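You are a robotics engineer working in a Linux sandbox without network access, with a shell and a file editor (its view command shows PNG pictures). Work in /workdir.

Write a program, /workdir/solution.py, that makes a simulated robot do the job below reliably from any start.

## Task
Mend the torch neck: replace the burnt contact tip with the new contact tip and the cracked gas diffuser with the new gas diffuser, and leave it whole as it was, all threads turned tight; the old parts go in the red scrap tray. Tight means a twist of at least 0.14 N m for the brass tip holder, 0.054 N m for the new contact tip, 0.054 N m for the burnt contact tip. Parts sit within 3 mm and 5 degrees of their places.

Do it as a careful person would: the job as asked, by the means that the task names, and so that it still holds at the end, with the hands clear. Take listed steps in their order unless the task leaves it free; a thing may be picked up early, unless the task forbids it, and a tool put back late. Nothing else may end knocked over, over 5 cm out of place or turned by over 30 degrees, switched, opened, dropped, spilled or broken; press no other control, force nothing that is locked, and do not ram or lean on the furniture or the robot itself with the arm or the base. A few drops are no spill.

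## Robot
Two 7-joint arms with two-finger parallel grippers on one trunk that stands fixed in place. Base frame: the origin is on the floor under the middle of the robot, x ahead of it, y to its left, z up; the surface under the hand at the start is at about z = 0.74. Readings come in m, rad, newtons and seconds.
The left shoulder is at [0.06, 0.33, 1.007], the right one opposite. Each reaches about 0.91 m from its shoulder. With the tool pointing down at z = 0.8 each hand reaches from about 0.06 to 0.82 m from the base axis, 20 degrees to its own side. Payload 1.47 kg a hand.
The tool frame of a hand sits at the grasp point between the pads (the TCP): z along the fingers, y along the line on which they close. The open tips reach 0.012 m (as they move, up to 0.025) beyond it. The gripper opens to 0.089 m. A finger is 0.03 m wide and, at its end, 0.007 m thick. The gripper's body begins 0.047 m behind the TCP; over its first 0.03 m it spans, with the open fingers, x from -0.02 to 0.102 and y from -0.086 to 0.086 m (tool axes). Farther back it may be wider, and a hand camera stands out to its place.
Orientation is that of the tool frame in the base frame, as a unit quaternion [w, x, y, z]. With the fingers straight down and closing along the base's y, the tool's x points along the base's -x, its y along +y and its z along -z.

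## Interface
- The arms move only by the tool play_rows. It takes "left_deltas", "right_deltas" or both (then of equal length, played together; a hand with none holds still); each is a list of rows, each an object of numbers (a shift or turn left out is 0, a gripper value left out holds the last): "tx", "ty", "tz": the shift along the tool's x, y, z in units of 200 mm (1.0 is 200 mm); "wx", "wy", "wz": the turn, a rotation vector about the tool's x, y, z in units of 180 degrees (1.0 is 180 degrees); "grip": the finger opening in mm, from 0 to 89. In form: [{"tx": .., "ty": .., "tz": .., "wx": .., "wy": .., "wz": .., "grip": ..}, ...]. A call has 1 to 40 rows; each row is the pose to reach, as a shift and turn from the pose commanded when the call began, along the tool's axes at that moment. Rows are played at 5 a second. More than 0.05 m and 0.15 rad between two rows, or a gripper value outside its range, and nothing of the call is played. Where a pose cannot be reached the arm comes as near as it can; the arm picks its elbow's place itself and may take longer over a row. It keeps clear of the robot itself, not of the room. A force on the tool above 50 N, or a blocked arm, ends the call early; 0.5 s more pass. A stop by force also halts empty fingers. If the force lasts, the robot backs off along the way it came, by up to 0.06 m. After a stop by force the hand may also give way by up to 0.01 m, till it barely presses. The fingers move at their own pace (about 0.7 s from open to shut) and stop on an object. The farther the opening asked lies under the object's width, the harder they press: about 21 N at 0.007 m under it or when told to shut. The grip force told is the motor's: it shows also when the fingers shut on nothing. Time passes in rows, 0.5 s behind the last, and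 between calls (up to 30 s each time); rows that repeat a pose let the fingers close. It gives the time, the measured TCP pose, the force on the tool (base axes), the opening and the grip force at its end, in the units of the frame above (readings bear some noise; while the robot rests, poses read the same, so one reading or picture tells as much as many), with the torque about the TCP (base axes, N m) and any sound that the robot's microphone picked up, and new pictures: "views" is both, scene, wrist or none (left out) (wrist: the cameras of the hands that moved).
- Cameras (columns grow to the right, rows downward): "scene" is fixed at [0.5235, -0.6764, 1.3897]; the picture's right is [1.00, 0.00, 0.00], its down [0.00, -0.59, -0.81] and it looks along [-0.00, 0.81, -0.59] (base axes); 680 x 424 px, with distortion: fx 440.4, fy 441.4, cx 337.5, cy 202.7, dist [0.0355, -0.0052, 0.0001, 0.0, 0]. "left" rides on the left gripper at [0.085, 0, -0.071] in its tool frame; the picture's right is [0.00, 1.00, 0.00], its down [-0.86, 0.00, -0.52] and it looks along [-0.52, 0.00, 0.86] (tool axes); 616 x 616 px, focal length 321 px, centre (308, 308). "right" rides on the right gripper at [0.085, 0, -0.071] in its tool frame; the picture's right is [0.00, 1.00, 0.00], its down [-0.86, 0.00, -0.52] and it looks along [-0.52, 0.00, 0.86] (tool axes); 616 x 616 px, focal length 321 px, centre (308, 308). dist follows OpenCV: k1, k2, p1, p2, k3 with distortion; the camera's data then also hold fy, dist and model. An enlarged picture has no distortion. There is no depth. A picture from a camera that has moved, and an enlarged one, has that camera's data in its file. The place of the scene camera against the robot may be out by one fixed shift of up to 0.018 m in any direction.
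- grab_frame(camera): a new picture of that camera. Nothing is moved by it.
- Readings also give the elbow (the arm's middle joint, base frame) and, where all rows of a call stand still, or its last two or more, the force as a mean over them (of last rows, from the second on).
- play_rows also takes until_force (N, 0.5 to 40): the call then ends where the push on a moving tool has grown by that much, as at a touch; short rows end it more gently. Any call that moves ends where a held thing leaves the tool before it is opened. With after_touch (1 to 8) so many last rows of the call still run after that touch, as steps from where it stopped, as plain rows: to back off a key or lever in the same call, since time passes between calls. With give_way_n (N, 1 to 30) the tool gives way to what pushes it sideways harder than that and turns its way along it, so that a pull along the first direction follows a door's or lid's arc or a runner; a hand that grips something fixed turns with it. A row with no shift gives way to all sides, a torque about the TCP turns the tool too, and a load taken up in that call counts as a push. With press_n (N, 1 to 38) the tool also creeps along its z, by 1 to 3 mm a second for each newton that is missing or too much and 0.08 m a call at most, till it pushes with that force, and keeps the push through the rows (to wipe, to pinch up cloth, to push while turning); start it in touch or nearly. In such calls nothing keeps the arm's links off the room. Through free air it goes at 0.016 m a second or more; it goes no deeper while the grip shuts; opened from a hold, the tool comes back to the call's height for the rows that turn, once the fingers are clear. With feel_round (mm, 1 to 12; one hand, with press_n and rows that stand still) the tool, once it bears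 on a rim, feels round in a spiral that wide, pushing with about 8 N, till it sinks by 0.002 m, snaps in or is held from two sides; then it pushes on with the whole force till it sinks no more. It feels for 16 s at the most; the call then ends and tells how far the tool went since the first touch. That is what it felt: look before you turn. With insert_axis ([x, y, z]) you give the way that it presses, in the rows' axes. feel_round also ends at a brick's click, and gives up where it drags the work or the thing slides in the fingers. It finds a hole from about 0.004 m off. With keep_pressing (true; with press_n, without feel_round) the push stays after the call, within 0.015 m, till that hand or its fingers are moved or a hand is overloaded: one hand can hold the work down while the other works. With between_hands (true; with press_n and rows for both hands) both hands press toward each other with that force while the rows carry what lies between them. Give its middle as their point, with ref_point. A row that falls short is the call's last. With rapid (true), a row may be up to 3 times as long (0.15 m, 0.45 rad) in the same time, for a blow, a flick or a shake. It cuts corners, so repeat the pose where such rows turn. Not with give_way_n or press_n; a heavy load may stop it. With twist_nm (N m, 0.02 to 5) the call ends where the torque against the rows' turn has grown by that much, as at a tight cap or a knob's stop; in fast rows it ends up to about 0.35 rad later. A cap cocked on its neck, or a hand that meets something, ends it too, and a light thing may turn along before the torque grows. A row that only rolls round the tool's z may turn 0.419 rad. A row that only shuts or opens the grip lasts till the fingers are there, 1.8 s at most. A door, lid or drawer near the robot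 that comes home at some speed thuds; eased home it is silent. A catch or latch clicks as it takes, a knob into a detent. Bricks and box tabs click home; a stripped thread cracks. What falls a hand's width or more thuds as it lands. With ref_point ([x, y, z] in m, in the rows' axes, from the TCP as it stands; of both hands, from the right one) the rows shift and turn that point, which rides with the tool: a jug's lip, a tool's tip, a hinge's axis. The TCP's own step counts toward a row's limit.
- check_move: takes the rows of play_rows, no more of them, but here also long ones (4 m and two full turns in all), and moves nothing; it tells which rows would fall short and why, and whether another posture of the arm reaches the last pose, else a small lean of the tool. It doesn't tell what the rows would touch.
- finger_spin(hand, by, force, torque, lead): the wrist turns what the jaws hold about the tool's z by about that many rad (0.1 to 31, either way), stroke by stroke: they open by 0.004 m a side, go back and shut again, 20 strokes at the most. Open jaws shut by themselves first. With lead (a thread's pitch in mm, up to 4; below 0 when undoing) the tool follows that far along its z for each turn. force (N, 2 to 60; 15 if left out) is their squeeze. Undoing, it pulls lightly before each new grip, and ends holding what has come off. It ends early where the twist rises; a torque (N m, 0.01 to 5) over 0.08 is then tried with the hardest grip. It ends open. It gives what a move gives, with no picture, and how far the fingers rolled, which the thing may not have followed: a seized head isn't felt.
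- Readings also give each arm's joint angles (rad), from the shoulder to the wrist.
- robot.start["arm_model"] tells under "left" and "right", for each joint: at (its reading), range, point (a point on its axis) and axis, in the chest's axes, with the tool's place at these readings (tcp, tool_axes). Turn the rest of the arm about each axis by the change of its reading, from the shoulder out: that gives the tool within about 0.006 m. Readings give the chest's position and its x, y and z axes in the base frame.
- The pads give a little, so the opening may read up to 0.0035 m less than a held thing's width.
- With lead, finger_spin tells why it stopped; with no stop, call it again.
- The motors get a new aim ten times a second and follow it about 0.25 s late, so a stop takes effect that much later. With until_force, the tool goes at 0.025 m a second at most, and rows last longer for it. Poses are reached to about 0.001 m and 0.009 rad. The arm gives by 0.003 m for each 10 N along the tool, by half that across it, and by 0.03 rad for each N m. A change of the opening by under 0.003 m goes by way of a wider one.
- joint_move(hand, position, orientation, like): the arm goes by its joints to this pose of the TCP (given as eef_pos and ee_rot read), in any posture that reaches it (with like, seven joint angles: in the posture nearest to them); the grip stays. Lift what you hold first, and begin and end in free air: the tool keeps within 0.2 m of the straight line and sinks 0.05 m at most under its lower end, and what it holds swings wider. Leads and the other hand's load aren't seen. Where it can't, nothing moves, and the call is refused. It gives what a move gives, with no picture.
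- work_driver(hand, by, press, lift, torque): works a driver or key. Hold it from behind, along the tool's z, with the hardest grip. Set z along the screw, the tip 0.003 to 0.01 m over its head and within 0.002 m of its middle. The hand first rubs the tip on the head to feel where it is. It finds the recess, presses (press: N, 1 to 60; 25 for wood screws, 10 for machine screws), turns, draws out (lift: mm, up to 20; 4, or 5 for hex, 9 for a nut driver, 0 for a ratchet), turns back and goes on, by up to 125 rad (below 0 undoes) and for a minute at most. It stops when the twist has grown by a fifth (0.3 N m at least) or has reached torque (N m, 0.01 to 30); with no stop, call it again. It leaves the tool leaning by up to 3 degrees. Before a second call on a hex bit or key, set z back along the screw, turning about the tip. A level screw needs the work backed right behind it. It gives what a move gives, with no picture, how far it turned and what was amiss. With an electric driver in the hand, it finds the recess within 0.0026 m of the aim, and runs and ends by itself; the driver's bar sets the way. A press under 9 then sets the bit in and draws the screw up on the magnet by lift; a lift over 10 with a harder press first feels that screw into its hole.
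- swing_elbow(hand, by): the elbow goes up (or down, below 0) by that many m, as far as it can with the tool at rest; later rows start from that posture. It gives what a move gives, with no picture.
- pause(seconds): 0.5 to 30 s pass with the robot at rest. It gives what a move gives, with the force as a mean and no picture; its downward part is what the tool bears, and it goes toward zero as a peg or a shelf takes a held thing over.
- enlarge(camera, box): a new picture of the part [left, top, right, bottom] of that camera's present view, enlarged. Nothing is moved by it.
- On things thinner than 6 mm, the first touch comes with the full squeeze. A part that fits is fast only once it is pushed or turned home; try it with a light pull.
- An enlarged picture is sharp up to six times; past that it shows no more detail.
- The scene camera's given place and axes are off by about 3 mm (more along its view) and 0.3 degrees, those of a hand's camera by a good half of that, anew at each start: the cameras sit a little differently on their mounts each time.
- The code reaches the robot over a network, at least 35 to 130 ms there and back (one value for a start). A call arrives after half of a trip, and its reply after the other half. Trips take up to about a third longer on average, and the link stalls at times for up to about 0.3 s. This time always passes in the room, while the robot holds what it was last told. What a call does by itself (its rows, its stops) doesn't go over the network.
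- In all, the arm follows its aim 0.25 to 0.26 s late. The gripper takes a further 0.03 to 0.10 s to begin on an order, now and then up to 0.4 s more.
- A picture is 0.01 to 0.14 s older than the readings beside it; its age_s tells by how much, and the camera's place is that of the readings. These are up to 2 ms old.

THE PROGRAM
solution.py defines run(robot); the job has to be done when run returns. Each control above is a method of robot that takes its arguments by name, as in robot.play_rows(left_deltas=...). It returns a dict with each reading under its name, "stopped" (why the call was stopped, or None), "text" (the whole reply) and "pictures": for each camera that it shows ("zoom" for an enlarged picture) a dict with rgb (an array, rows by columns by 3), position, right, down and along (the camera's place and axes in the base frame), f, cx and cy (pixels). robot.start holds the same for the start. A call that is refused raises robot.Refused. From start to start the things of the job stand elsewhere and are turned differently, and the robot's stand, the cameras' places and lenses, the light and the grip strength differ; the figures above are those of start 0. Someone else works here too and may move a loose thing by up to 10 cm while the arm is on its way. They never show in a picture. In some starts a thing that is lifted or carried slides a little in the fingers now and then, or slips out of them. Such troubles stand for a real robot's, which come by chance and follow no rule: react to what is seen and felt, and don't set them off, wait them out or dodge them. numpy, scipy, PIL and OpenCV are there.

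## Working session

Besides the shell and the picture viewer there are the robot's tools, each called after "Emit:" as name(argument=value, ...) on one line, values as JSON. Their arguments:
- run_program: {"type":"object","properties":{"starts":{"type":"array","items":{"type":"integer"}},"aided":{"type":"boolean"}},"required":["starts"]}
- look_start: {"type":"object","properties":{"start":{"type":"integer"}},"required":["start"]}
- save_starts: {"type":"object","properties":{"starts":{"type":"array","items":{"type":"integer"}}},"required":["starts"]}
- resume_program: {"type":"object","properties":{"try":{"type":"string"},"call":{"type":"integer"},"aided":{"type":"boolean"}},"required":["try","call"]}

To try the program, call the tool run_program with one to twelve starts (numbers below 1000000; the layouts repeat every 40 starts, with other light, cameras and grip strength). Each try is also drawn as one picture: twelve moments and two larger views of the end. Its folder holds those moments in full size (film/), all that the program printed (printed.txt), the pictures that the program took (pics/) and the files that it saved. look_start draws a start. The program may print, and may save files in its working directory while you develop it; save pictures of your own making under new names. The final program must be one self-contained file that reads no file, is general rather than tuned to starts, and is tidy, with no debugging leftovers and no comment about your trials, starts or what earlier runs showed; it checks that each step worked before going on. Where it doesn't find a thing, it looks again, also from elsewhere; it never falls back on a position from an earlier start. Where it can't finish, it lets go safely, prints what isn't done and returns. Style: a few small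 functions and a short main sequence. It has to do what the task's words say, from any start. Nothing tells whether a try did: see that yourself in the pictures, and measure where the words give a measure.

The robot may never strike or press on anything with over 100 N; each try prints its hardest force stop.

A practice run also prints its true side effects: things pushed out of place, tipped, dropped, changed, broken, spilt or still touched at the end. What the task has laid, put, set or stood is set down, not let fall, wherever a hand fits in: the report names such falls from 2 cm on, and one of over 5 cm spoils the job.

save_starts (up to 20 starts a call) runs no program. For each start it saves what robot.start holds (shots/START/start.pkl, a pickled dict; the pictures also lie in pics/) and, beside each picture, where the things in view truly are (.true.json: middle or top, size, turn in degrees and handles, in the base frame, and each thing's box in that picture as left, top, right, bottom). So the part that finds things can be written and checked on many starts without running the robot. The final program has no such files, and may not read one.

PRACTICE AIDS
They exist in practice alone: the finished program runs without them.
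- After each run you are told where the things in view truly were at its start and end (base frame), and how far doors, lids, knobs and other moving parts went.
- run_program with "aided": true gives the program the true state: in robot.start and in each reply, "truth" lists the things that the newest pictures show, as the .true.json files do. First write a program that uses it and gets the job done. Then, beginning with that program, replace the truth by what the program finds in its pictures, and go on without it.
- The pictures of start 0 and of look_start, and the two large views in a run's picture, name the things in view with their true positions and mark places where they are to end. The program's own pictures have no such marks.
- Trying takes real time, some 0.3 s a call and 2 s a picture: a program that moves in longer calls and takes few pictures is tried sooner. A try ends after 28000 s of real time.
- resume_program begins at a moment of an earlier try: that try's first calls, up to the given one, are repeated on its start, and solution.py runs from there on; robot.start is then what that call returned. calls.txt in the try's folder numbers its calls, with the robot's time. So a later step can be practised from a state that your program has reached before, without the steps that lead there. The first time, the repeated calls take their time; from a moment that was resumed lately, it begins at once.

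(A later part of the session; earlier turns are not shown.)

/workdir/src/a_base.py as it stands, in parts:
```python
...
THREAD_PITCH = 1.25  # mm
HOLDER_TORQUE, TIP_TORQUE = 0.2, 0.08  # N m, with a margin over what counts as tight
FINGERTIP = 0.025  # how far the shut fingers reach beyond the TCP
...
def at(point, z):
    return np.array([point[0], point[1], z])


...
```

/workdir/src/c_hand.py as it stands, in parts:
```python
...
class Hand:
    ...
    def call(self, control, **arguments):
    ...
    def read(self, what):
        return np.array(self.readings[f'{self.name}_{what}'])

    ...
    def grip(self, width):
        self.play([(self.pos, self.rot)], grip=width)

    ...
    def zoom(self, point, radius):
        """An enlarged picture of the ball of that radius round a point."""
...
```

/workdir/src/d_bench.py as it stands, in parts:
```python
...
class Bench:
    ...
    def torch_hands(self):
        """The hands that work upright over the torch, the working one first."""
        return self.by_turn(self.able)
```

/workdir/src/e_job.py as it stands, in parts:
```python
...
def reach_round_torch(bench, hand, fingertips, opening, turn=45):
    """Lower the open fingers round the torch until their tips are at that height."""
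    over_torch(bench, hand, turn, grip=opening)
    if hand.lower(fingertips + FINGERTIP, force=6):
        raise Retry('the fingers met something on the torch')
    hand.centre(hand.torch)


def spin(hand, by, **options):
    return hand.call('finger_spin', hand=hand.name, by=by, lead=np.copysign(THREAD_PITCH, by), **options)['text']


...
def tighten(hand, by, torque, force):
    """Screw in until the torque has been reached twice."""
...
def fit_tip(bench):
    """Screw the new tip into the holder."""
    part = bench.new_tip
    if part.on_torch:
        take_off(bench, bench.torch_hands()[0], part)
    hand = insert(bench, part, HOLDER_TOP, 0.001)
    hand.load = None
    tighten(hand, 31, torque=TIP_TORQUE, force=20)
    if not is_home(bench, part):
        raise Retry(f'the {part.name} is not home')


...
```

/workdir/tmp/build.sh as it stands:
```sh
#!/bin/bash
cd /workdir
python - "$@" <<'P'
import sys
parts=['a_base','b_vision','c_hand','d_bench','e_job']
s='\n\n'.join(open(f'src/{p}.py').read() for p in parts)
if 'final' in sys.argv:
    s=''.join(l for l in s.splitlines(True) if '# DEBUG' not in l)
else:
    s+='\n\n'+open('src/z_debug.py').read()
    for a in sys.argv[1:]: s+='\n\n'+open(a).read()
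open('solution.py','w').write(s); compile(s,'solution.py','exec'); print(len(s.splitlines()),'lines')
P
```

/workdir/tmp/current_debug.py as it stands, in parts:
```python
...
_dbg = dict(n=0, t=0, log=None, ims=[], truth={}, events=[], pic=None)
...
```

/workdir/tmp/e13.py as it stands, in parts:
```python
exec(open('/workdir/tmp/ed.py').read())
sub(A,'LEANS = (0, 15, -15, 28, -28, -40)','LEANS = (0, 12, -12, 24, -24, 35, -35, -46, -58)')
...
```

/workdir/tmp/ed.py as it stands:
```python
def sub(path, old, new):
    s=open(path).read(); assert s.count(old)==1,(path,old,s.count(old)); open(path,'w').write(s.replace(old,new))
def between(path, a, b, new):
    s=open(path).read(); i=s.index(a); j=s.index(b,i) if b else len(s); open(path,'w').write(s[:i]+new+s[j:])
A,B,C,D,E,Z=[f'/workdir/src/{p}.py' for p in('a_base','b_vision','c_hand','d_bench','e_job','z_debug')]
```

```bash
cd /workdir; cat src/d_bench.py; ls runs | tail -8; cat runs/035_start4/printed.txt | tail -20
```

```text
# ---- The table: finding things and keeping clear of them ----

def colour_masks(rgb, grey):
    """Which pixels are copper, red, blue, white, or grey to black, judged against the table's grey."""
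    tone = cv2.GaussianBlur(rgb.astype(np.float32), (0, 0), 0.7) / grey + 0.01
    r, g, b = np.moveaxis(tone, 2, 0)
    masks = {'copper': (r > 1.25 * g) & (g > 1.22 * b) & (r > 0.33) & (r < 2.6 * g),
             'red': (r > 2.2 * g) & (g < 1.3 * b) & (r > 0.3),
             'blue': (b > 1.4 * r) & (b > 1.18 * g) & (b > 0.25)}
    masks['grey'] = masks['black'] = (tone.max(2) < 0.55) & (b < 1.6 * r) & (r < 2.2 * g)
    plain = ~np.any(list(masks.values()), axis=0)
    around = cv2.blur(g * plain, (45, 45)) / (cv2.blur(plain * 1.0, (45, 45)) + 1e-6)
    masks['white'] = plain & (g > 1.17 * around) & (r > b)
    return masks


def has_colour(part, view, pose, grey):
    """Whether the picture shows the part's colour within its outline."""
    inside = view.hull(part.shape.edges(pose, view.pos)[0])
    r, g, b = np.percentile(view.rgb[inside] / grey, 65, axis=0) if inside.any() else np.zeros(3)
    say(f'   colour {part.name} {r:.2f} {g:.2f} {b:.2f}')  # DEBUG
    tests = {'copper': g > 0.33 and r > 1.4 * b, 'white': b > 0.63 and r < 1.5 * b, 'grey': b < 0.63, 'black': g < 0.37}
    return tests[part.colour]


def from_above(view, mask, z):
    """A picture's mask as a map over GRID, for things at the level z."""
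    pixels = view.pixel(np.dstack([GRID, np.full(GRID.shape[:2], z)])).astype(np.float32)
    return cv2.remap(mask.astype(np.uint8), pixels, None, cv2.INTER_NEAREST) > 0


def blobs(mask):
    """The points of each connected patch of a map."""
    labels, _ = ndimage.label(ndimage.binary_closing(mask), np.ones((3, 3)))
    return [GRID[box][labels[box] == i + 1] for i, box in enumerate(ndimage.find_objects(labels))]


def finger_boxes(opening, shut):
    """Boxes (lowest and highest corner, tool frame) that enclose the fingers as they shut from one width to another."""
    inner, half = shut / 2, opening / 2
    finger = np.array([((-0.015, inner, 0.015), (0.015, half + 0.008, FINGERTIP)),
                       ((-0.015, inner, -0.012), (0.015, half + 0.014, 0.016)),
                       ((-0.015, inner, -0.028), (0.015, half + 0.021, -0.012))])
    return np.sort(np.vstack([finger, finger * [1, -1, 1]]), axis=1)


def body_boxes(opening):
    """Boxes that enclose the gripper's knuckles, body and camera, and the wrist."""
    knuckle = 0.055 + 0.4 * opening
    return np.array([((-0.018, -knuckle, -0.075), (0.018, knuckle, -0.028)),
                     ((-0.028, -0.052, -0.07), (0.034, 0.052, -0.045)),
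                     ((-0.038, -0.052, -0.15), (0.038, 0.052, -0.07)),
                     ((-0.055, -0.018, -0.117), (0, 0.018, -0.08)),
                     ((0.07, -0.017, -0.1), (0.108, 0.017, -0.065)),
                     ((0, -0.012, -0.13), (0.08, 0.012, -0.08)),
                     ((-0.045, -0.045, -0.3), (0.045, 0.045, -0.15))])


def gaps(boxes, points):
    """The distance of each point from each box."""
    return np.linalg.norm(points[:, None] - np.clip(points[:, None], boxes[:, 0], boxes[:, 1]), axis=2)


def clearance(tcp, rot, opening, obstacles):
    """The least gap that the gripper keeps from the obstacles, and its body from the table."""
    body = body_boxes(opening)
    local = rot.inv().apply(obstacles[np.linalg.norm((obstacles - tcp)[:, :2], axis=1) < 0.25] - tcp)
    corners = tcp + rot.apply([corner for box in body for corner in product(*box.T)])
    return min(gaps(np.vstack([finger_boxes(opening, 0), body]), local).min(initial=1), corners[:, 2].min() - TABLE)


def nearest(hands, point):
    return min(hands, key=lambda hand: apart(hand.shoulder, point))


class Bench:
    """The two hands and what is known of the things on the table."""

    def __init__(self, robot):
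        readings = dict(robot.start)
        self.hands = [Hand(robot, name, readings) for name in ('right', 'left')]
        self.hand = self.hands[0]
        self.nozzle = Part('nozzle', NOZZLE_SHAPE, 'copper', seat=0.0987, hold=0.026, waist=0.04)
        self.old_tip = Part('burnt contact tip', TIP_SHAPE, 'black', seat=0.1475, hold=0.011, waist=0.02)
        self.new_tip = Part('new contact tip', TIP_SHAPE, 'copper', seat=0.1475, hold=0.011, waist=0.02)
        self.old_diffuser = Part('cracked gas diffuser', DIFFUSER_SHAPE, 'grey', seat=0.134, hold=0.004, waist=0.018)
        self.new_diffuser = Part('new gas diffuser', DIFFUSER_SHAPE, 'white', seat=0.134, hold=0.004, waist=0.018)
        self.parts = [self.nozzle, self.old_tip, self.old_diffuser, self.new_tip, self.new_diffuser]
        self.torch = self.tray = self.able = self.view = self.masks = None
        self.blue, self.leaflet, self.leaflet_match = np.zeros(GRID.shape[:2], bool), [], FAINT_MATCH

    def by_turn(self, hands):
        """These hands, the working one first."""
        return sorted(hands, key=lambda hand: hand is not self.hand)

    def others(self, part):
        """The other parts that rest at known places."""
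        return [other for other in self.parts if other.pose and other is not part]

    def park(self, hand):
        place = np.array([0.36, 0.43 * hand.side, 1.08])
        if np.linalg.norm(hand.pos - place) > 0.02:
            hand.travel(place, (60 * hand.side, 0))

    def use(self, hand):
        """Make room for this hand."""
        self.park(self.hands[hand is self.hands[0]])
        self.hand = hand
        return hand

    def look(self):
        """Take a picture with the working hand and note what stands in the way; tells whether it shows the tray."""
        view = self.view = self.hand.look()
        clear = np.zeros(view.rgb.shape[:2], bool)
        clear[:FINGER_ROW - 70 * bool(self.hand.load)] = True
        self.masks = {name: mask & clear for name, mask in colour_masks(view.rgb, self.hand.grey).items()}
        seen = from_above(view, clear, PLATE_TOP)
        self.blue[seen] = from_above(view, self.masks['blue'], PLATE_TOP)[seen]
        if self.torch is not None and self.leaflet_match < 0.95:
            self.spot_leaflet()
        return self.spot_tray()

    def spot_leaflet(self):
        """Find the leaflet that leans behind the torch by its foot, the line where table gives way to paper."""
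        sheet = np.array(list(product(np.arange(-0.216, 0.22, 0.008), np.arange(0, 0.26, 0.008))))
        for ahead, turn in product(np.arange(0.08, 0.28, 0.002), range(-22, 23)):
            back, along = heading(turn), heading(turn + 90)
            foot = self.torch + [ahead, 0, TABLE] + np.outer(np.arange(-0.4, 0.4, 0.01), along)
            table, paper = self.view.sample(self.view.pixel([foot, foot + 0.006 * back])).sum(2)
            matches = ndimage.uniform_filter1d(np.clip(paper - table - 1, -2, 3) / 3, 42, mode='constant')
            if matches.max() > self.leaflet_match:
                self.leaflet_match = matches.max()
                self.leaflet = [foot[matches.argmax()] + sheet @ [along, UP + 0.65 * back]]

    def spot_tray(self):
        """Find the tray as a red oblong of its size in the latest picture."""
        red = cv2.morphologyEx(self.masks['red'].astype(np.uint8), cv2.MORPH_CLOSE, np.ones((9, 9), np.uint8))
        red = from_above(self.view, red, TRAY_RIM) & from_above(self.view, red, TABLE + 0.008)
        patches = [patch for patch in blobs(red) if len(patch) * CELL ** 2 > 0.001]
        if patches:
            middle, size, turn = cv2.minAreaRect(np.vstack(patches).astype(np.float32) * 1000)
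            say(f'   tray {np.round(middle)} {np.round(size)} {turn:.0f} leaflet {self.leaflet_match:.2f}')  # DEBUG
            if np.abs(np.sort(size)[::-1] / 1000 - TRAY_SIZE).max() < 0.014:
                self.tray = Pose(at(middle, 0) / 1000, heading(turn + 90 * (size[1] > size[0])))
                return True
        return False

    def scan(self):
        """Look over the table from one place after another."""
        for hand in self.by_turn(self.hands)[:1 if self.hand.load else 2]:
            for x, y, z, yaw in LOOKOUTS:
                self.use(hand).travel(np.array([x, y * hand.side, z]), (yaw * hand.side, 0))
                yield self.look()

    def find_tray(self):
        if not (self.look() or any(self.scan())):
            raise Retry('the tray is nowhere to be seen')

    def tray_margin(self, point):
        """How far a point lies inside the tray's outline."""
        if self.tray is None:
            return -1
        away = at(point, 0) - self.tray.middle
        return (TRAY_SIZE / 2 - np.abs([away @ self.tray.axis, away @ np.cross(UP, self.tray.axis)])).min()

    def floor(self, point):
        """The height of what a part rests on at this point."""
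        ahead, aside = (at(point, 0) - self.torch)[:2]
        if -0.028 < ahead < 0.09 and abs(aside) < 0.044:
            return PLATE_TOP
        return TABLE + 0.004 * (self.tray_margin(point) > 0)

    def spot_torch(self):
        """Find the nozzle as an upright streak of copper in the latest picture."""
        levels = np.linspace(self.nozzle.seat + 0.008, TORCH_TOP - 0.008, 7)
        maps = [from_above(self.view, self.masks['copper'], z) for z in levels]
        votes = ndimage.gaussian_filter(np.mean(maps, axis=0), 3)
        if votes.max() > 0.6:
            pose = self.nozzle.seated(GRID[np.unravel_index(votes.argmax(), votes.shape)])
            view = self.hand.zoom(pose.middle, 0.06)
            pose, support = fit(NOZZLE_SHAPE, view, pose, shifts(*np.diag([0.015, 0.015, 0.005])))
            show('torch', self.hand, self.nozzle, view, pose, support)  # DEBUG
            if support > FAIR_MATCH:
                self.torch = at(pose.middle, 0)
                return True
        return False

    def resting(self, part, place, axis):
        return Pose(at(place, self.floor(place) + part.shape.rest_height(axis)), axis)

    def fit_resting(self, part, view, place, axis, spread):
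        """Fit a part that stands, lies or leans about so, near the line of sight through a place."""
        place = view.ground(view.pixel(place), self.resting(part, place, axis).middle[2])
        swings = [0.2 * UP, 0.15 * unit(np.cross(UP, axis))][:0 if stands(axis) else 1 if abs(axis[2]) < 0.05 else 2]
        wide = np.vstack([shifts(*np.eye(3)[:2] * spread), turns(*swings)])
        height_error = 0.003 if self.hand.torch is None else 0.0003
        return fit(part.shape, view, Pose(place, axis), wide, shifts(height_error * UP))

    def examine(self, part, place, axes, spread):
        """The part's pose, if an enlarged picture shows it near that place with about one of these axes, or leaning."""
        view = self.hand.zoom(place, 0.55 * part.shape.length + spread + 0.008)
        pose, match = best_of(self.fit_resting(part, view, place, axis, spread) for axis in axes)
        if FAINT_MATCH < match < CLEAR_MATCH:
            hinge = unit(np.cross(pose.middle - view.pos, pose.axis))
            tilted = Rot.from_rotvec(np.outer(np.radians(range(15, 360, 15)), hinge)).apply(pose.axis)
            tilted = [axis for axis in tilted if 0.1 < abs(axis[2]) < 0.97]
            leaning = best_of(self.fit_resting(part, view, pose.middle, axis, spread) for axis in tilted)
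            if leaning[1] > match + 0.08:
                pose, match = leaning
        show('examine', self.hand, part, view, pose, match)  # DEBUG
        sightline = self.hand.rot.inv().apply(np.linspace(view.pos, pose.middle, 150) - self.hand.pos)
        in_sight = gaps(finger_boxes(self.hand.width, self.hand.width), sightline).min() > 0
        enough = match > (FAIR_MATCH if len(axes) == 1 else GOOD_MATCH)
        return pose if enough and in_sight and has_colour(part, view, pose, self.hand.grey) else None

    def confirm(self, part):
        """Take a last look at a part; returns by how much its place was corrected."""
        pose = self.examine(part, part.pose.middle, [part.pose.axis], 0.005)
        if pose is None:
            raise part.doubt('is no longer where it was')
        shift, part.pose = at(pose.middle - part.pose.middle, 0), pose
        return shift

    def candidates(self, part):
        """Where the latest picture has patches of the part's colour and size, the likeliest first."""
        level, area = TABLE + 0.35 * part.shape.length + 0.004, part.width * part.shape.length / CELL ** 2
        known = [column(self.torch, 0.015, TORCH_TOP, TABLE + 0.075), *self.leaflet]
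        known += [other.body(0.002) for other in self.others(part)]
        mask = self.masks[part.colour] & ~np.any([self.view.hull(points) for points in known], axis=0)
        patches = blobs(from_above(self.view, mask, level))
        places = [at(patch.mean(0), level) for patch in patches if 0.12 < len(patch) / area < 3]
        expected = self.torch - [0.1, 0, 0] if part.last_seen is None else part.last_seen
        misses = [sum(apart(place, miss) < 0.015 for miss in part.misses) for place in places]
        order = np.argsort([apart(place, expected) + 0.1 * count for place, count in zip(places, misses)])
        return [places[i] for i in order if misses[i] < MISSES]

    def spot(self, part):
        """Look for a loose part where it was, then wherever else the latest picture suggests."""
        if part.pose:
            part.last_seen = part.pose.middle
            part.pose = self.examine(part, part.last_seen, [part.pose.axis], 0.008)
        for place in self.candidates(part)[:4]:
            if part.pose is None:
                axes = [UP, *map(heading, range(0, 360, 20)), -UP]
                part.pose = self.examine(part, place, axes, 0.008 + 0.15 * part.shape.length)
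                part.misses += [] if part.pose else [place]
        return part.pose is not None

    def find(self, part):
        """Look for a loose part from where the hand is, then from all over; failing that, suspect it on the torch."""
        self.look()
        if not (self.spot(part) or any(self.spot(part) for _ in self.scan())):
            part.misses, part.on_torch = [], True
            raise Retry(f'the {part.name} is nowhere to be seen')

    def obstacles(self, but):
        """Points on everything that stands on the table, but one part."""
        points = [column(self.torch, 0.014, TORCH_TOP), column(self.torch + [0.02, 0, 0], 0.014, TABLE + 0.08),
                  column(self.torch + [0.04, 0, 0], 0.02, TABLE + 0.05)]
        blue = GRID[::2, ::2][ndimage.binary_opening(self.blue)[::2, ::2]]
        on_plate = np.linalg.norm(blue - self.torch[:2] - [0.03, 0], axis=1) < 0.09
        points.append(np.c_[blue, np.where(on_plate, PLATE_TOP, BLOCK_TOP) - 0.002])
        if self.tray:
            sides = np.array([self.tray.axis, np.cross(UP, self.tray.axis)]) * TRAY_SIZE[:, None] / 2
            rim = np.array([(a, b)[::way] for a in np.linspace(-1, 1, 21) for b in (-1, 1) for way in (1, -1)]) @ sides
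            points += [self.tray.middle + rim + z * UP for z in (TRAY_RIM, TRAY_RIM - 0.012)]
        return np.vstack(points + self.leaflet + [other.body() for other in self.others(but)])

    def room(self, places, part):
        """How far each of the places lies from everything but that part."""
        obstacles = self.obstacles(part)[:, :2]
        return [np.linalg.norm(obstacles - place[:2], axis=1).min() for place in places]

    def plan(self, hands, options, part, opening=None):
        """The cheapest (hand, tcp, angles) among the options (cost, tcp, yaw, pitch) that is in reach and clear."""
        obstacles, best, least = self.obstacles(part), None, np.inf
        for hand, (cost, tcp, yaw, pitch) in product(hands, options):
            yaw = hand.wind(yaw, tcp)
            if yaw is None:
                continue
            cost += abs(yaw - hand.angles[0]) / 400 + 0.3 * (hand is not self.hand)
            cost += sum(apart(tcp, pos) < 0.04 and abs(yaw - turn) < 20 for pos, turn in hand.failures)
            rot = orient(yaw, pitch)
            if cost < least and hand.reaches(tcp, rot) and hand.reaches(at(tcp, TRAVEL_Z), rot):
                gap = clearance(tcp, rot, opening or part.opening, obstacles)
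                cost += 100 * max(0.014 - gap, 0)
                if gap > 0.002 and cost < least:
                    best, least = (hand, tcp, (yaw, pitch)), cost
        return best

    def free_spots(self, part):
        """Places on the robot's side of the torch, the roomiest and nearest first."""
        spots = [self.torch + [x, y, 0] for x in np.arange(-0.24, -0.01, 0.02) for y in np.arange(-0.24, 0.25, 0.02)]
        room = np.minimum(self.room(spots, part), 0.11)
        merit = [r - 0.1 * apart(spot, self.hand.pos) - 0.1 * abs(spot[1]) for r, spot in zip(room, spots)]
        return [spots[i] for i in np.argsort(merit)[::-1] if room[i] > 0.04 and spots[i][0] > 0.34]

    def torch_hands(self):
        """The hands that work upright over the torch, the working one first."""
        return self.by_turn(self.able)
034_start18
034_start21
034_start24
034_start34
034_start5
035_start36
035_start4
035_start9
open 0.005
tip, tightening +0.020@83.0 -0.002@83.0 -0.003@83.0 +0.013@83.0 +0.025@83.0 +0.053@83.0 +0.043@83.0 +0.052@83.0 +0.038@83.0
tip, loosening +0.013@83.0 -0.020@83.0 -0.053@84.0 -0.055@84.0 -0.048@84.0 -0.030@85.0 -0.030@86.0 -0.062@88.0 -0.062@90.0 -0.055@94.0 -0.048@97.0 -0.013@105.0
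t 703.3 calls 357
```

```bash
cd /workdir; for s in 4 9 36; do echo == $s; grep -n "finger" runs/035_start$s/log.txt | cut -c1-420 | tail -6; grep -n "putting the nozzle" -A3 runs/035_start$s/log.txt | cut -c1-200; tail -4 runs/035_start$s/printed.txt; done; ls runs/035_start4
```

```text
== 4
112:[ 154.1]       .96 r finger 0 {'by': 3, 'lead': np.float64(1.25), 'torque': 0.2, 'force': 30} p[ 0.5946 -0.0988  0.8906] a[-73.7  -0.1] w27.6/0.1 F[ 0.4 -0.7  0.3] Tz0.01 j[ 1.   0.5 -0.7  1.7  0.4  1.1 -1.7] !! ['fingers rolled: 0.035', 'strokes: 2', 'stopped: the twist at the wrist rose to the torque asked for']
133:[ 242.9]       .114 r finger 0 {'by': -31, 'lead': np.float64(-1.25), 'force': 20} p[ 0.5952 -0.1     0.9264] a[-11.7   0.5] w18.5/0.0 F[ 0.7 -0.9 -0.6] Tz-0.01 j[ 0.2  0.4  0.3  1.6 -0.1  1.1 -2.4] !! ['fingers rolled: -15.882', 'strokes: 6']
134:[ 288.5]       .115 r finger 0 {'by': -31, 'lead': np.float64(-1.25), 'force': 60} p[ 0.5941 -0.0994  0.9322] a[7.9 0.6] w11.9/27.8 F[ 0.6  0.5 -0.8] Tz0.02 j[ 0.   0.4  0.5  1.6 -0.2  1.1 -2.7] !! ['fingers rolled: -9.774', 'strokes: 4', 'stopped: it has come off its thread and is still held']
227:[ 442.6]       .192 r finger 0 {'by': 31, 'lead': np.float64(1.25), 'torque': 0.08, 'force': 20} p[ 0.5951 -0.1     0.9229] a[-322.1   -0.4] w18.8/0.0 F[ 0.2 -0.5 -0.2] Tz-0.01 j[ 0.6  0.4 -0.3  1.6  0.1  1.1  2.8] !! ['fingers rolled: 20.944', 'strokes: 7']
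228:[ 474.7]       .193 r finger 0 {'by': 31, 'lead': np.float64(1.25), 'torque': 0.08, 'force': 20} p[ 0.5947 -0.1002  0.9227] a[-151.8    0.4] w18.8/0.0 F[ 0.  -0.2 -0.8] Tz-0.03 j[ 0.3  0.4  0.2  1.6 -0.1  1.1 -0. ] !! ['fingers rolled: 4.294', 'strokes: 4', 'stopped: the twist at the wrist rose to the torque asked for']
229:[ 485.3]       .194 r finger 0 {'by': 31, 'lead': np.float64(1.25), 'torque': 0.08, 'force': 20} p[ 0.5947 -0.1001  0.9227] a[-154.1    0.4] w18.8/0.1 F[-0.2  0.9  0.4] Tz0.02 j[ 0.3  0.4  0.2  1.6 -0.1  1.1  0. ] !! ['fingers rolled: 0.035', 'strokes: 2', 'stopped: the twist at the wrist rose to the torque asked for']
236:[ 491.9] == putting the nozzle back
237-[ 496.5]       .199 r play_r 15 {'grip': np.float64(26.1)} p[ 0.5944 -0.099   0.964 ] a[-126.4   -0.2] w25.4/0.1 F[-0.1  0.1  0. ] Tz0.01 j[ 0.2  0.4  0.2  1.5 -0.1  1.2 -0.5] 
238-[ 498.9]       .200 r play_r 9 {'until_force': 6} p[ 0.5945 -0.0995  0.9232] a[-126.4   -0.1] w25.4/0.2 F[ 0.2  0.7 -0.5] Tz0.0 j[ 0.2  0.4  0.2  1.6 -0.1  1.1 -0.5] 
239-[ 500.1]       .201 r pause 0  p[ 0.5948 -0.0993  0.9241] a[-126.4   -0.2] w25.4/0.0 F[ 0.3  0.5 -0.4] Tz0.02 j[ 0.2  0.4  0.2  1.6 -0.1  1.1 -0.5] 
open 0.005
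tip, tightening +0.020@83.0 -0.002@83.0 -0.003@83.0 +0.013@83.0 +0.025@83.0 +0.053@83.0 +0.043@83.0 +0.052@83.0 +0.038@83.0
tip, loosening +0.013@83.0 -0.020@83.0 -0.053@84.0 -0.055@84.0 -0.048@84.0 -0.030@85.0 -0.030@86.0 -0.062@88.0 -0.062@90.0 -0.055@94.0 -0.048@97.0 -0.013@105.0
t 703.3 calls 357
== 9
156:[ 300.8]       .135 l finger 0 {'by': -31, 'lead': np.float64(-1.25), 'force': 60} p[0.6458 0.0507 0.9326] a[319.    0.5] w12.0/27.8 F[-0.3 -0.4  0. ] Tz0.0 j[ 0.7  0.7 -0.4  1.2  0.2  1.3  2.7] !! ['fingers rolled: -9.25', 'strokes: 4', 'stopped: it has come off its thread and is still held']
301:[ 454.5] RETRY fit_tip: the new contact tip slipped out of the fingers
361:[ 511.9] RETRY fit_tip: the new contact tip slipped out of the fingers
507:[ 748.4]       .431 l finger 0 {'by': 31, 'lead': np.float64(1.25), 'torque': 0.08, 'force': 20} p[0.6446 0.0504 0.9229] a[-20.9   1.7] w18.7/0.1 F[-0.2 -0.9 -0.3] Tz0.03 j[ 0.   0.7  0.6  1.3 -0.4  1.3 -2.8] !! ['fingers rolled: 19.548', 'strokes: 7']
508:[ 780.9]       .432 l finger 0 {'by': 31, 'lead': np.float64(1.25), 'torque': 0.08, 'force': 20} p[0.6447 0.0501 0.9224] a[67.  -0.3] w18.7/0.1 F[0.4 0.3 1. ] Tz-0.01 j[ 0.2  0.7  0.4  1.3 -0.2  1.2 -1.4] !! ['fingers rolled: 5.428', 'strokes: 4', 'stopped: the twist at the wrist rose to the torque asked for']
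509:[ 791.7]       .433 l finger 0 {'by': 31, 'lead': np.float64(1.25), 'torque': 0.08, 'force': 20} p[0.645  0.0504 0.9224] a[65.  -0.2] w18.7/0.0 F[0.7 0.1 0.6] Tz-0.02 j[ 0.2  0.7  0.4  1.2 -0.2  1.3 -1.4] !! ['fingers rolled: 0.017', 'strokes: 2', 'stopped: the twist at the wrist rose to the torque asked for']
516:[ 795.9] == putting the nozzle back
517-[ 799.4]       .438 l play_r 14 {'grip': np.float64(26.1)} p[0.6455 0.0487 0.9652] a[124.6  -0.1] w25.6/0.0 F[ 0.1  1.1 -0.3] Tz-0.01 j[ 0.3  0.7  0.2  1.1 -0.1  1.4 -0.5] 
518-[ 801.8]       .439 l play_r 9 {'until_force': 6} p[0.646  0.0491 0.923 ] a[124.5  -0.1] w25.6/0.0 F[-0.7  0.7 -0.1] Tz0.0 j[ 0.3  0.7  0.2  1.2 -0.1  1.3 -0.5] 
519-[ 802.9]       .440 l pause 0  p[0.6459 0.0489 0.9235] a[124.5  -0.1] w25.6/0.1 F[-0.6 -0.3  0.3] Tz-0.02 j[ 0.3  0.7  0.2  1.2 -0.1  1.3 -0.5] 
454 RETRY fit_tip: the new contact tip slipped out of the fingers
512 RETRY fit_tip: the new contact tip slipped out of the fingers
558 SLID s=0.65 new contact tip by [-2.2  0.9 -0.9] -4.1 deg
636 RETRY fit_tip: the new contact tip did not go in
== 36
141:[ 175.2]       .125 r finger 0 {'by': 3, 'lead': np.float64(1.25), 'torque': 0.2, 'force': 30} p[ 0.5449 -0.0001  0.8908] a[-74.6   0.3] w27.6/0.0 F[ 0.8  0.4 -0.4] Tz0.04 j[ 1.   0.5 -0.5  1.6  0.2  1.1 -1.4] !! ['fingers rolled: 0.017', 'strokes: 2', 'stopped: the twist at the wrist rose to the torque asked for']
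154:[ 257.2]       .135 r finger 0 {'by': -31, 'lead': np.float64(-1.25), 'force': 20} p[0.5456 0.0005 0.9254] a[9.1 0.2] w18.8/0.0 F[ 0.1 -1.3  0.3] Tz0.0 j[ 0.2  0.5  0.4  1.6 -0.2  1.1 -2.6] !! ['fingers rolled: -16.057', 'strokes: 6']
155:[ 302.5]       .136 r finger 0 {'by': -31, 'lead': np.float64(-1.25), 'force': 60} p[0.5432 0.0005 0.9318] a[18.8  0.4] w11.7/27.7 F[-0.5  0.4 -1.2] Tz0.01 j[ 0.1  0.5  0.6  1.6 -0.3  1.2 -2.7] !! ['fingers rolled: -9.599', 'strokes: 4', 'stopped: it has come off its thread and is still held']
273:[ 483.2]       .237 l finger 0 {'by': 31, 'lead': np.float64(1.25), 'torque': 0.08, 'force': 20} p[0.5453 0.0001 0.9237] a[-19.9  -0.1] w18.8/0.0 F[-0.9  1.   0.1] Tz0.02 j[ 0.1  0.5  0.6  1.6 -0.3  1.2 -2.7] !! ['fingers rolled: 19.373', 'strokes: 7']
274:[ 515.8]       .238 l finger 0 {'by': 31, 'lead': np.float64(1.25), 'torque': 0.08, 'force': 20} p[0.5452 0.001  0.9227] a[71.2  0.7] w18.8/0.0 F[-0.5  0.2 -0.1] Tz0.02 j[ 0.3  0.5  0.4  1.6 -0.2  1.1 -1.2] !! ['fingers rolled: 5.341', 'strokes: 4', 'stopped: the twist at the wrist rose to the torque asked for']
275:[ 526.8]       .239 l finger 0 {'by': 31, 'lead': np.float64(1.25), 'torque': 0.08, 'force': 20} p[0.5456 0.0013 0.9227] a[57.1  0.9] w18.8/0.1 F[-0.1  0.6 -0.1] Tz-0.02 j[ 0.3  0.5  0.4  1.6 -0.2  1.1 -1.4] !! ['fingers rolled: 0.035', 'strokes: 2', 'stopped: the twist at the wrist rose to the torque asked for']
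283:[ 532.0] == putting the nozzle back
284-[ 535.7]       .245 l play_r 14 {'grip': np.float64(26.1)} p[ 0.5446 -0.001   0.9643] a[115.4  -0.2] w25.6/0.0 F[0.  0.2 0.3] Tz0.0 j[ 0.4  0.4  0.3  1.5 -0.1  1.2 -0.5] 
285-[ 538.1]       .246 l play_r 9 {'until_force': 6} p[ 0.545  -0.0007  0.9243] a[115.2  -0.2] w25.6/0.0 F[ 0.1 -0.4  0.1] Tz0.01 j[ 0.4  0.4  0.3  1.6 -0.1  1.1 -0.5] 
286-[ 539.2]       .247 l pause 0  p[ 0.5447 -0.0009  0.9245] a[115.3  -0.2] w25.6/0.0 F[-0.2  0.   0.2] Tz0.0 j[ 0.4  0.4  0.3  1.6 -0.1  1.1 -0.4] 
tip, tightening +0.000@3.0 +0.030@3.0 +0.055@3.0 +0.037@3.0 +0.007@3.0 +0.053@3.0 +0.008@3.0 -0.005@3.0 -0.003@3.0
tip, loosening -0.015@3.0 -0.035@3.0 -0.003@3.0 +0.005@3.0 -0.033@3.0 -0.015@3.0 -0.030@3.0 -0.028@3.0 +0.003@3.0 -0.010@3.0 -0.035@5.0 -0.030@12.0
t 732.4 calls 396
78 RETRY remove_nozzle: the nozzle slipped out of the fingers
calls.txt
film
film.png
fits.jpg
log.txt
meta.pkl
pics
printed.txt
solution.py
```

```bash
cd /workdir; for s in 4 36; do grep -n "finger_spin" runs/035_start$s/calls.txt | cut -c1-200 | tail -3; done
cat > solution.py <<'P'
import numpy as np
def run(robot):
    r = robot.start
    hand = min(('left', 'right'), key=lambda h: r[h + '_eef_pos'][2])
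    def look():
        t = {x['name']: x for x in robot.grab_frame(camera=hand).get('truth') or []}
        return [(n[:9], t[n]['yaw'], t[n]['centre'][2]) for n in ('new contact tip', 'brass tip holder') if n in t]
    print(hand, look())
    for torque in 0.08, 0.08, 0.085, 0.09, 0.1, 0.11, 0.12, 0.14, 0.16, 0.18, 0.2, 0.24, 0.3:
        r = robot.finger_spin(hand=hand, by=3, lead=1.25, torque=torque, force=20)
        extra = [l for l in r['text'].split('\n') if l and not l.startswith(('left_', 'right_', 'chest', 't:', 'right joints', 'left joints'))]
        print(torque, look(), extra)
P
```

```text
192:192 442.6 s finger_spin
193:193 474.7 s finger_spin
194:194 485.3 s finger_spin
237:237 483.2 s finger_spin
238:238 515.8 s finger_spin
239:239 526.8 s finger_spin
```

Emit:
resume_program(try="035_start4", call=194, aided=true)

```text
start 4: the program ran to its end; ended at 411 s after 27 calls; force stops 0; side effects: neck holder is still touched; picture: runs/036_start4/film.png
truly, at the start (base frame, m): new gas diffuser middle [0.496, 0.042, 0.749], turned 128.0 degrees; new contact tip middle [0.512, -0.158, 0.756], turned 90.0 degrees; copper nozzle middle [0.595, -0.1, 0.879], turned -90.0 degrees; burnt contact tip middle [0.595, -0.1, 0.904], turned -90.0 degrees; neck scrap tray top [0.595, -0.306, 0.744], turned -88.0 degrees
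truly, at the end (base frame, m): brown insulator middle [0.595, -0.1, 0.86], turned -90.0 degrees; new gas diffuser middle [0.595, -0.1, 0.883], turned -165.0 degrees; brass tip holder middle [0.595, -0.1, 0.879], turned -104.0 degrees; new contact tip middle [0.512, -0.158, 0.756], turned 89.0 degrees; copper nozzle middle [0.436, -0.06, 0.78], turned -83.0 degrees; burnt contact tip middle [0.595, -0.284, 0.76], turned -156.0 degrees; cracked gas diffuser middle [0.596, -0.327, 0.753], turned -159.0 degrees; neck scrap tray top [0.595, -0.306, 0.744], turned -88.0 degrees; red scrap tray middle [0.595, -0.306, 0.752], turned -88.0 degrees; leaflet middle [0.847, -0.225, 0.873], turned -80.0 degrees
right [('new conta', 89.0, 0.756), ('brass tip', -104.0, 0.879)]
0.08 [('new conta', 89.0, 0.756), ('brass tip', -104.0, 0.879)] ['fingers rolled: 0.0', 'strokes: 0', 'stopped: the jaws are shut, and hold nothing']
0.08 [('new conta', 89.0, 0.756), ('brass tip', -104.0, 0.879)] ['fingers rolled: 0.0', 'strokes: 0', 'stopped: the jaws are shut, and hold nothing']
0.085 [('new conta', 89.0, 0.756), ('brass tip', -104.0, 0.879)] ['fingers rolled: 0.0', 'strokes: 0', 'stopped: the jaws are shut, and hold nothing']
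0.09 [('new conta', 89.0, 0.756), ('brass tip', -104.0, 0.879)] ['fingers rolled: 0.0', 'strokes: 0', 'stopped: the jaws are shut, and hold nothing']
0.1 [('new conta', 89.0, 0.756), ('brass tip', -104.0, 0.879)] ['fingers rolled: 0.0', 'strokes: 0', 'stopped: the jaws are shut, and hold nothing']
0.11 [('new conta', 89.0, 0.756), ('brass tip', -104.0, 0.879)] ['fingers rolled: 0.0', 'strokes: 0', 'stopped: the jaws are shut, and hold nothing']
0.12 [('new conta', 89.0, 0.756), ('brass tip', -104.0, 0.879)] ['fingers rolled: 0.0', 'strokes: 0', 'stopped: the jaws are shut, and hold nothing']
0.14 [('new conta', 89.0, 0.756), ('brass tip', -104.0, 0.879)] ['fingers rolled: 0.0', 'strokes: 0', 'stopped: the jaws are shut, and hold nothing']
0.16 [('new conta', 89.0, 0.756), ('brass tip', -104.0, 0.879)] ['fingers rolled: 0.0', 'strokes: 0', 'stopped: the jaws are shut, and hold nothing']
0.18 [('new conta', 89.0, 0.756), ('brass tip', -104.0, 0.879)] ['fingers rolled: 0.0', 'strokes: 0', 'stopped: the jaws are shut, and hold nothing']
0.2 [('new conta', 89.0, 0.756), ('brass tip', -104.0, 0.879)] ['fingers rolled: 0.0', 'strokes: 0', 'stopped: the jaws are shut, and hold nothing']
0.24 [('new conta', 89.0, 0.756), ('brass tip', -104.0, 0.879)] ['fingers rolled: 0.0', 'strokes: 0', 'stopped: the jaws are shut, and hold nothing']
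0.3 [('new conta', 89.0, 0.756), ('brass tip', -104.0, 0.879)] ['fingers rolled: 0.0', 'strokes: 0', 'stopped: the jaws are shut, and hold nothing']
```

```bash
cd /workdir; cat > tmp/x8.py <<'P'
def fit_diffuser(bench): pass
def fit_nozzle(bench):
    hand, part = bench.torch_hands()[0], bench.new_tip
    def look():
        hand.zoom(at(bench.torch, 0.89), 0.05)
        t = _dbg['truth']
        return [t[n]['yaw'] for n in ('new contact tip', 'brass tip holder') if n in t]
    def extra(text):
        return [l[:40] for l in text.split('\n') if l and not l.startswith(('left_', 'right_', 'chest', 't:', 'right joints', 'left joints', 'strokes', 'stopped: the twist at the wrist rose to the torque'))]
    def torque():
        return np.mean([hand.call('pause', seconds=1)[hand.name + '_torque'][2] for _ in range(8)])
    print('as left', look())
    reach_round_torch(bench, hand, part.seat + part.hold, part.opening, turn=150)
    hand.grip(0)
    out = []
    for d in 4, 3, 3, 3, 3, 4, 4, 4, 6, 6, 10, 10:
        hand.call('play_rows', **{hand.name + '_deltas': [dict(wz=-d * k / 4 / 180) for k in (1, 2, 3, 4)]})
        out.append(f'{torque():+.3f}@{look()[0]:.0f}')
    print('loosening', ' '.join(out))
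    hand.grip(0.02)
    for t in 0.05, 0.06, 0.07, 0.08, 0.08, 0.085, 0.1, 0.1, 0.12, 0.14, 0.16, 0.2, 0.25:
        e = extra(spin(hand, 3, torque=t, force=20))
        print(t, look(), e)
P
tmp/build.sh tmp/x8.py
```

```text
1348 lines
```

Emit:
run_program(starts=[4,0,12], aided=true)

```text
start 4: the program ran to its end; ended at 843 s after 336 calls; force stops 0; side effects: none; picture: runs/037_start4/film.png
truly, at the start (base frame, m): new gas diffuser middle [0.496, 0.042, 0.749], turned 128.0 degrees; new contact tip middle [0.512, -0.158, 0.756], turned 90.0 degrees; copper nozzle middle [0.595, -0.1, 0.879], turned -90.0 degrees; burnt contact tip middle [0.595, -0.1, 0.904], turned -90.0 degrees; neck scrap tray top [0.595, -0.306, 0.744], turned -88.0 degrees
truly, at the end (base frame, m): brown insulator middle [0.595, -0.1, 0.86], turned -90.0 degrees; new gas diffuser middle [0.496, 0.042, 0.749], turned 128.0 degrees; brass tip holder middle [0.595, -0.1, 0.879], turned -106.0 degrees; new contact tip middle [0.595, -0.1, 0.904], turned 142.0 degrees; copper nozzle middle [0.435, -0.059, 0.78], turned -83.0 degrees; burnt contact tip middle [0.593, -0.282, 0.76], turned -157.0 degrees; cracked gas diffuser middle [0.597, -0.328, 0.753], turned -157.0 degrees; neck scrap tray top [0.595, -0.306, 0.744], turned -88.0 degrees; red scrap tray middle [0.595, -0.306, 0.752], turned -88.0 degrees
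as left [142.0, -105.0]
loosening +0.005@143 +0.015@143 -0.018@143 -0.030@144 -0.009@147 -0.016@151 -0.010@155 -0.020@158 -0.018@164 -0.020@170 +0.001@-180 +0.007@-170
0.05 [159.0, -102.0] ['fingers rolled: 0.559']
0.06 [158.0, -102.0] ['fingers rolled: 0.035']
0.07 [146.0, -102.0] ['fingers rolled: 0.035']
0.08 [145.0, -102.0] ['fingers rolled: 0.035']
0.08 [145.0, -102.0] ['fingers rolled: 0.017']
0.085 [145.0, -102.0] ['fingers rolled: 0.0']
0.1 [147.0, -102.0] ['fingers rolled: 0.035']
0.1 [145.0, -102.0] ['fingers rolled: 0.035']
0.12 [145.0, -102.0] ['fingers rolled: 0.279']
0.14 [144.0, -103.0] ['fingers rolled: 3.002']
0.16 [143.0, -104.0] ['fingers rolled: 3.002']
0.2 [142.0, -105.0] ['fingers rolled: 3.002']
0.25 [142.0, -106.0] ['fingers rolled: 3.002']
t 842.5 calls 336

start 0: the program ran to its end; ended at 853 s after 347 calls; force stops 0; side effects: none; picture: runs/037_start0/film.png
truly, at the start (base frame, m): new gas diffuser middle [0.503, 0.086, 0.749], turned 62.0 degrees; new contact tip middle [0.532, 0.311, 0.756], turned -14.0 degrees; copper nozzle middle [0.595, 0.0, 0.879], turned -90.0 degrees; burnt contact tip middle [0.595, 0.0, 0.904], turned -90.0 degrees; neck scrap tray top [0.532, -0.197, 0.744], turned -63.0 degrees
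truly, at the end (base frame, m): brown insulator middle [0.595, 0.0, 0.86], turned -90.0 degrees; new gas diffuser middle [0.503, 0.086, 0.749], turned 62.0 degrees; brass tip holder middle [0.595, 0.0, 0.879], turned -105.0 degrees; new contact tip middle [0.595, 0.0, 0.904], turned -63.0 degrees; copper nozzle middle [0.418, -0.001, 0.78], turned -88.0 degrees; burnt contact tip middle [0.522, -0.177, 0.76], turned -149.0 degrees; cracked gas diffuser middle [0.541, -0.214, 0.753], turned -140.0 degrees; neck scrap tray top [0.532, -0.197, 0.744], turned -63.0 degrees; red scrap tray middle [0.532, -0.197, 0.752], turned -63.0 degrees
as left [-56.0, -103.0]
loosening -0.025@-52 -0.021@-50 -0.014@-47 -0.023@-45 -0.011@-42 -0.016@-38 -0.018@-34 -0.010@-30 -0.018@-24 +0.000@-18 -0.023@-8 -0.018@2
0.05 [-44.0, -101.0] ['fingers rolled: 0.716']
0.06 [-49.0, -101.0] ['fingers rolled: 0.035']
0.07 [-53.0, -101.0] ['fingers rolled: 0.035']
0.08 [-59.0, -101.0] ['fingers rolled: 0.035']
0.08 [-59.0, -101.0] ['fingers rolled: 0.035']
0.085 [-59.0, -101.0] ['fingers rolled: 0.035']
0.1 [-59.0, -101.0] ['fingers rolled: 0.035']
0.1 [-59.0, -101.0] ['fingers rolled: 0.297']
0.12 [-60.0, -102.0] ['fingers rolled: 3.002']
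0.14 [-61.0, -103.0] ['fingers rolled: 3.002']
0.16 [-62.0, -104.0] ['fingers rolled: 3.002']
0.2 [-63.0, -105.0] ['fingers rolled: 3.002']
0.25 [-63.0, -105.0] ['fingers rolled: 3.002']
t 852.7 calls 347

start 12: the program ran to its end; ended at 871 s after 377 calls; force stops 0; side effects: none; picture: runs/037_start12/film.png
truly, at the start (base frame, m): new gas diffuser middle [0.377, 0.105, 0.749], turned 59.0 degrees; new contact tip middle [0.461, -0.098, 0.756], turned -145.0 degrees; copper nozzle middle [0.545, -0.1, 0.879], turned -90.0 degrees; burnt contact tip middle [0.545, -0.1, 0.904], turned -90.0 degrees; neck scrap tray top [0.465, -0.217, 0.744], turned -58.0 degrees; red scrap tray middle [0.465, -0.217, 0.752], turned -58.0 degrees
truly, at the end (base frame, m): brown insulator middle [0.545, -0.1, 0.86], turned -90.0 degrees; new gas diffuser middle [0.377, 0.105, 0.749], turned 59.0 degrees; brass tip holder middle [0.545, -0.1, 0.879], turned -106.0 degrees; new contact tip middle [0.545, -0.1, 0.904], turned -135.0 degrees; copper nozzle middle [0.366, -0.023, 0.78], turned -92.0 degrees; burnt contact tip middle [0.453, -0.198, 0.76], turned -128.0 degrees; cracked gas diffuser middle [0.479, -0.239, 0.753], turned -130.0 degrees; neck scrap tray top [0.465, -0.217, 0.744], turned -58.0 degrees; red scrap tray middle [0.465, -0.217, 0.752], turned -58.0 degrees
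as left [-130.0, -105.0]
loosening -0.003@-130 -0.024@-129 -0.028@-128 -0.028@-126 -0.010@-124 -0.030@-120 -0.011@-116 -0.030@-113 -0.016@-107 -0.004@-101 -0.002@-91 -0.005@-81
0.05 [-119.0, -102.0] ['fingers rolled: 0.541']
0.06 [-125.0, -102.0] ['fingers rolled: 0.017']
0.07 [-130.0, -102.0] ['fingers rolled: 0.017']
0.08 [-131.0, -102.0] ['fingers rolled: 0.035']
0.08 [-130.0, -102.0] ['fingers rolled: 0.035']
0.085 [-128.0, -102.0] ['fingers rolled: 0.035']
0.1 [-130.0, -102.0] ['fingers rolled: 0.035']
0.1 [-131.0, -102.0] ['fingers rolled: 0.035']
0.12 [-131.0, -102.0] ['fingers rolled: 0.279']
0.14 [-132.0, -102.0] ['fingers rolled: 0.489']
0.16 [-133.0, -103.0] ['fingers rolled: 3.002']
0.2 [-134.0, -105.0] ['fingers rolled: 3.002']
0.25 [-135.0, -106.0] ['fingers rolled: 3.002']
t 871.0 calls 377
```

```bash
cd /workdir; python - <<'P'
exec(open('/workdir/tmp/ed.py').read())
sub(A, "HOLDER_TORQUE, TIP_TORQUE = 0.2, 0.08  # N m, with a margin over what counts as tight", "HOLDER_TORQUE, TIP_TORQUE, NIP_TORQUE = 0.2, 0.08, 0.11  # N m, with a margin over what counts as tight")
sub(E, '''    """Screw the new tip into the holder."""''', '''    """Screw the new tip into the holder, and nip it up with the hardest grip."""''')
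sub(E, '''    tighten(hand, 31, torque=TIP_TORQUE, force=20)
''', '''    tighten(hand, 31, torque=TIP_TORQUE, force=20)
    spin(hand, 1, torque=NIP_TORQUE, force=20)
''')
P
cat > tmp/x9.py <<'P'
def fit_nozzle(bench):
    hand, part = bench.torch_hands()[0], bench.new_tip
    def look():
        hand.zoom(at(bench.torch, 0.89), 0.05)
        t = _dbg['truth']
        y = [t[n]['yaw'] for n in ('new contact tip', 'brass tip holder') if n in t]
        return y, (y[0] - y[-1]) % 360
    def extra(text):
        return [l[:40] for l in text.split('\n') if l and not l.startswith(('left_', 'right_', 'chest', 't:', 'right joints', 'left joints', 'strokes', 'stopped: the twist at the wrist rose to the torque'))]
    print('as left', look())
    reach_round_torch(bench, hand, part.seat + part.hold, part.opening, turn=150)
    for t in 0.14, 0.16:
        e = extra(spin(hand, 1, torque=t, force=20))
        print(t, look(), e)
P
tmp/build.sh tmp/x9.py; grep -ho "w1[12]\.[0-9]/[0-9.]*" runs/034_*/log.txt | sort | uniq -c | sort -k1nr | head -20
```

```text
1340 lines
     13 w11.8/27.9
     12 w11.7/27.7
     12 w11.8/27.7
     11 w11.6/27.9
     11 w11.8/0.0
      9 w11.6/27.8
      9 w11.7/27.9
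      9 w11.7/28.1
      9 w11.8/0.1
      9 w11.8/27.8
      8 w11.4/27.8
      8 w11.7/28.0
      8 w12.2/27.9
      8 w12.2/28.1
      8 w12.8/0.1
      7 w11.8/28.0
      7 w11.9/27.9
      6 w11.4/27.7
      6 w11.6/27.7
      6 w11.6/28.1
```

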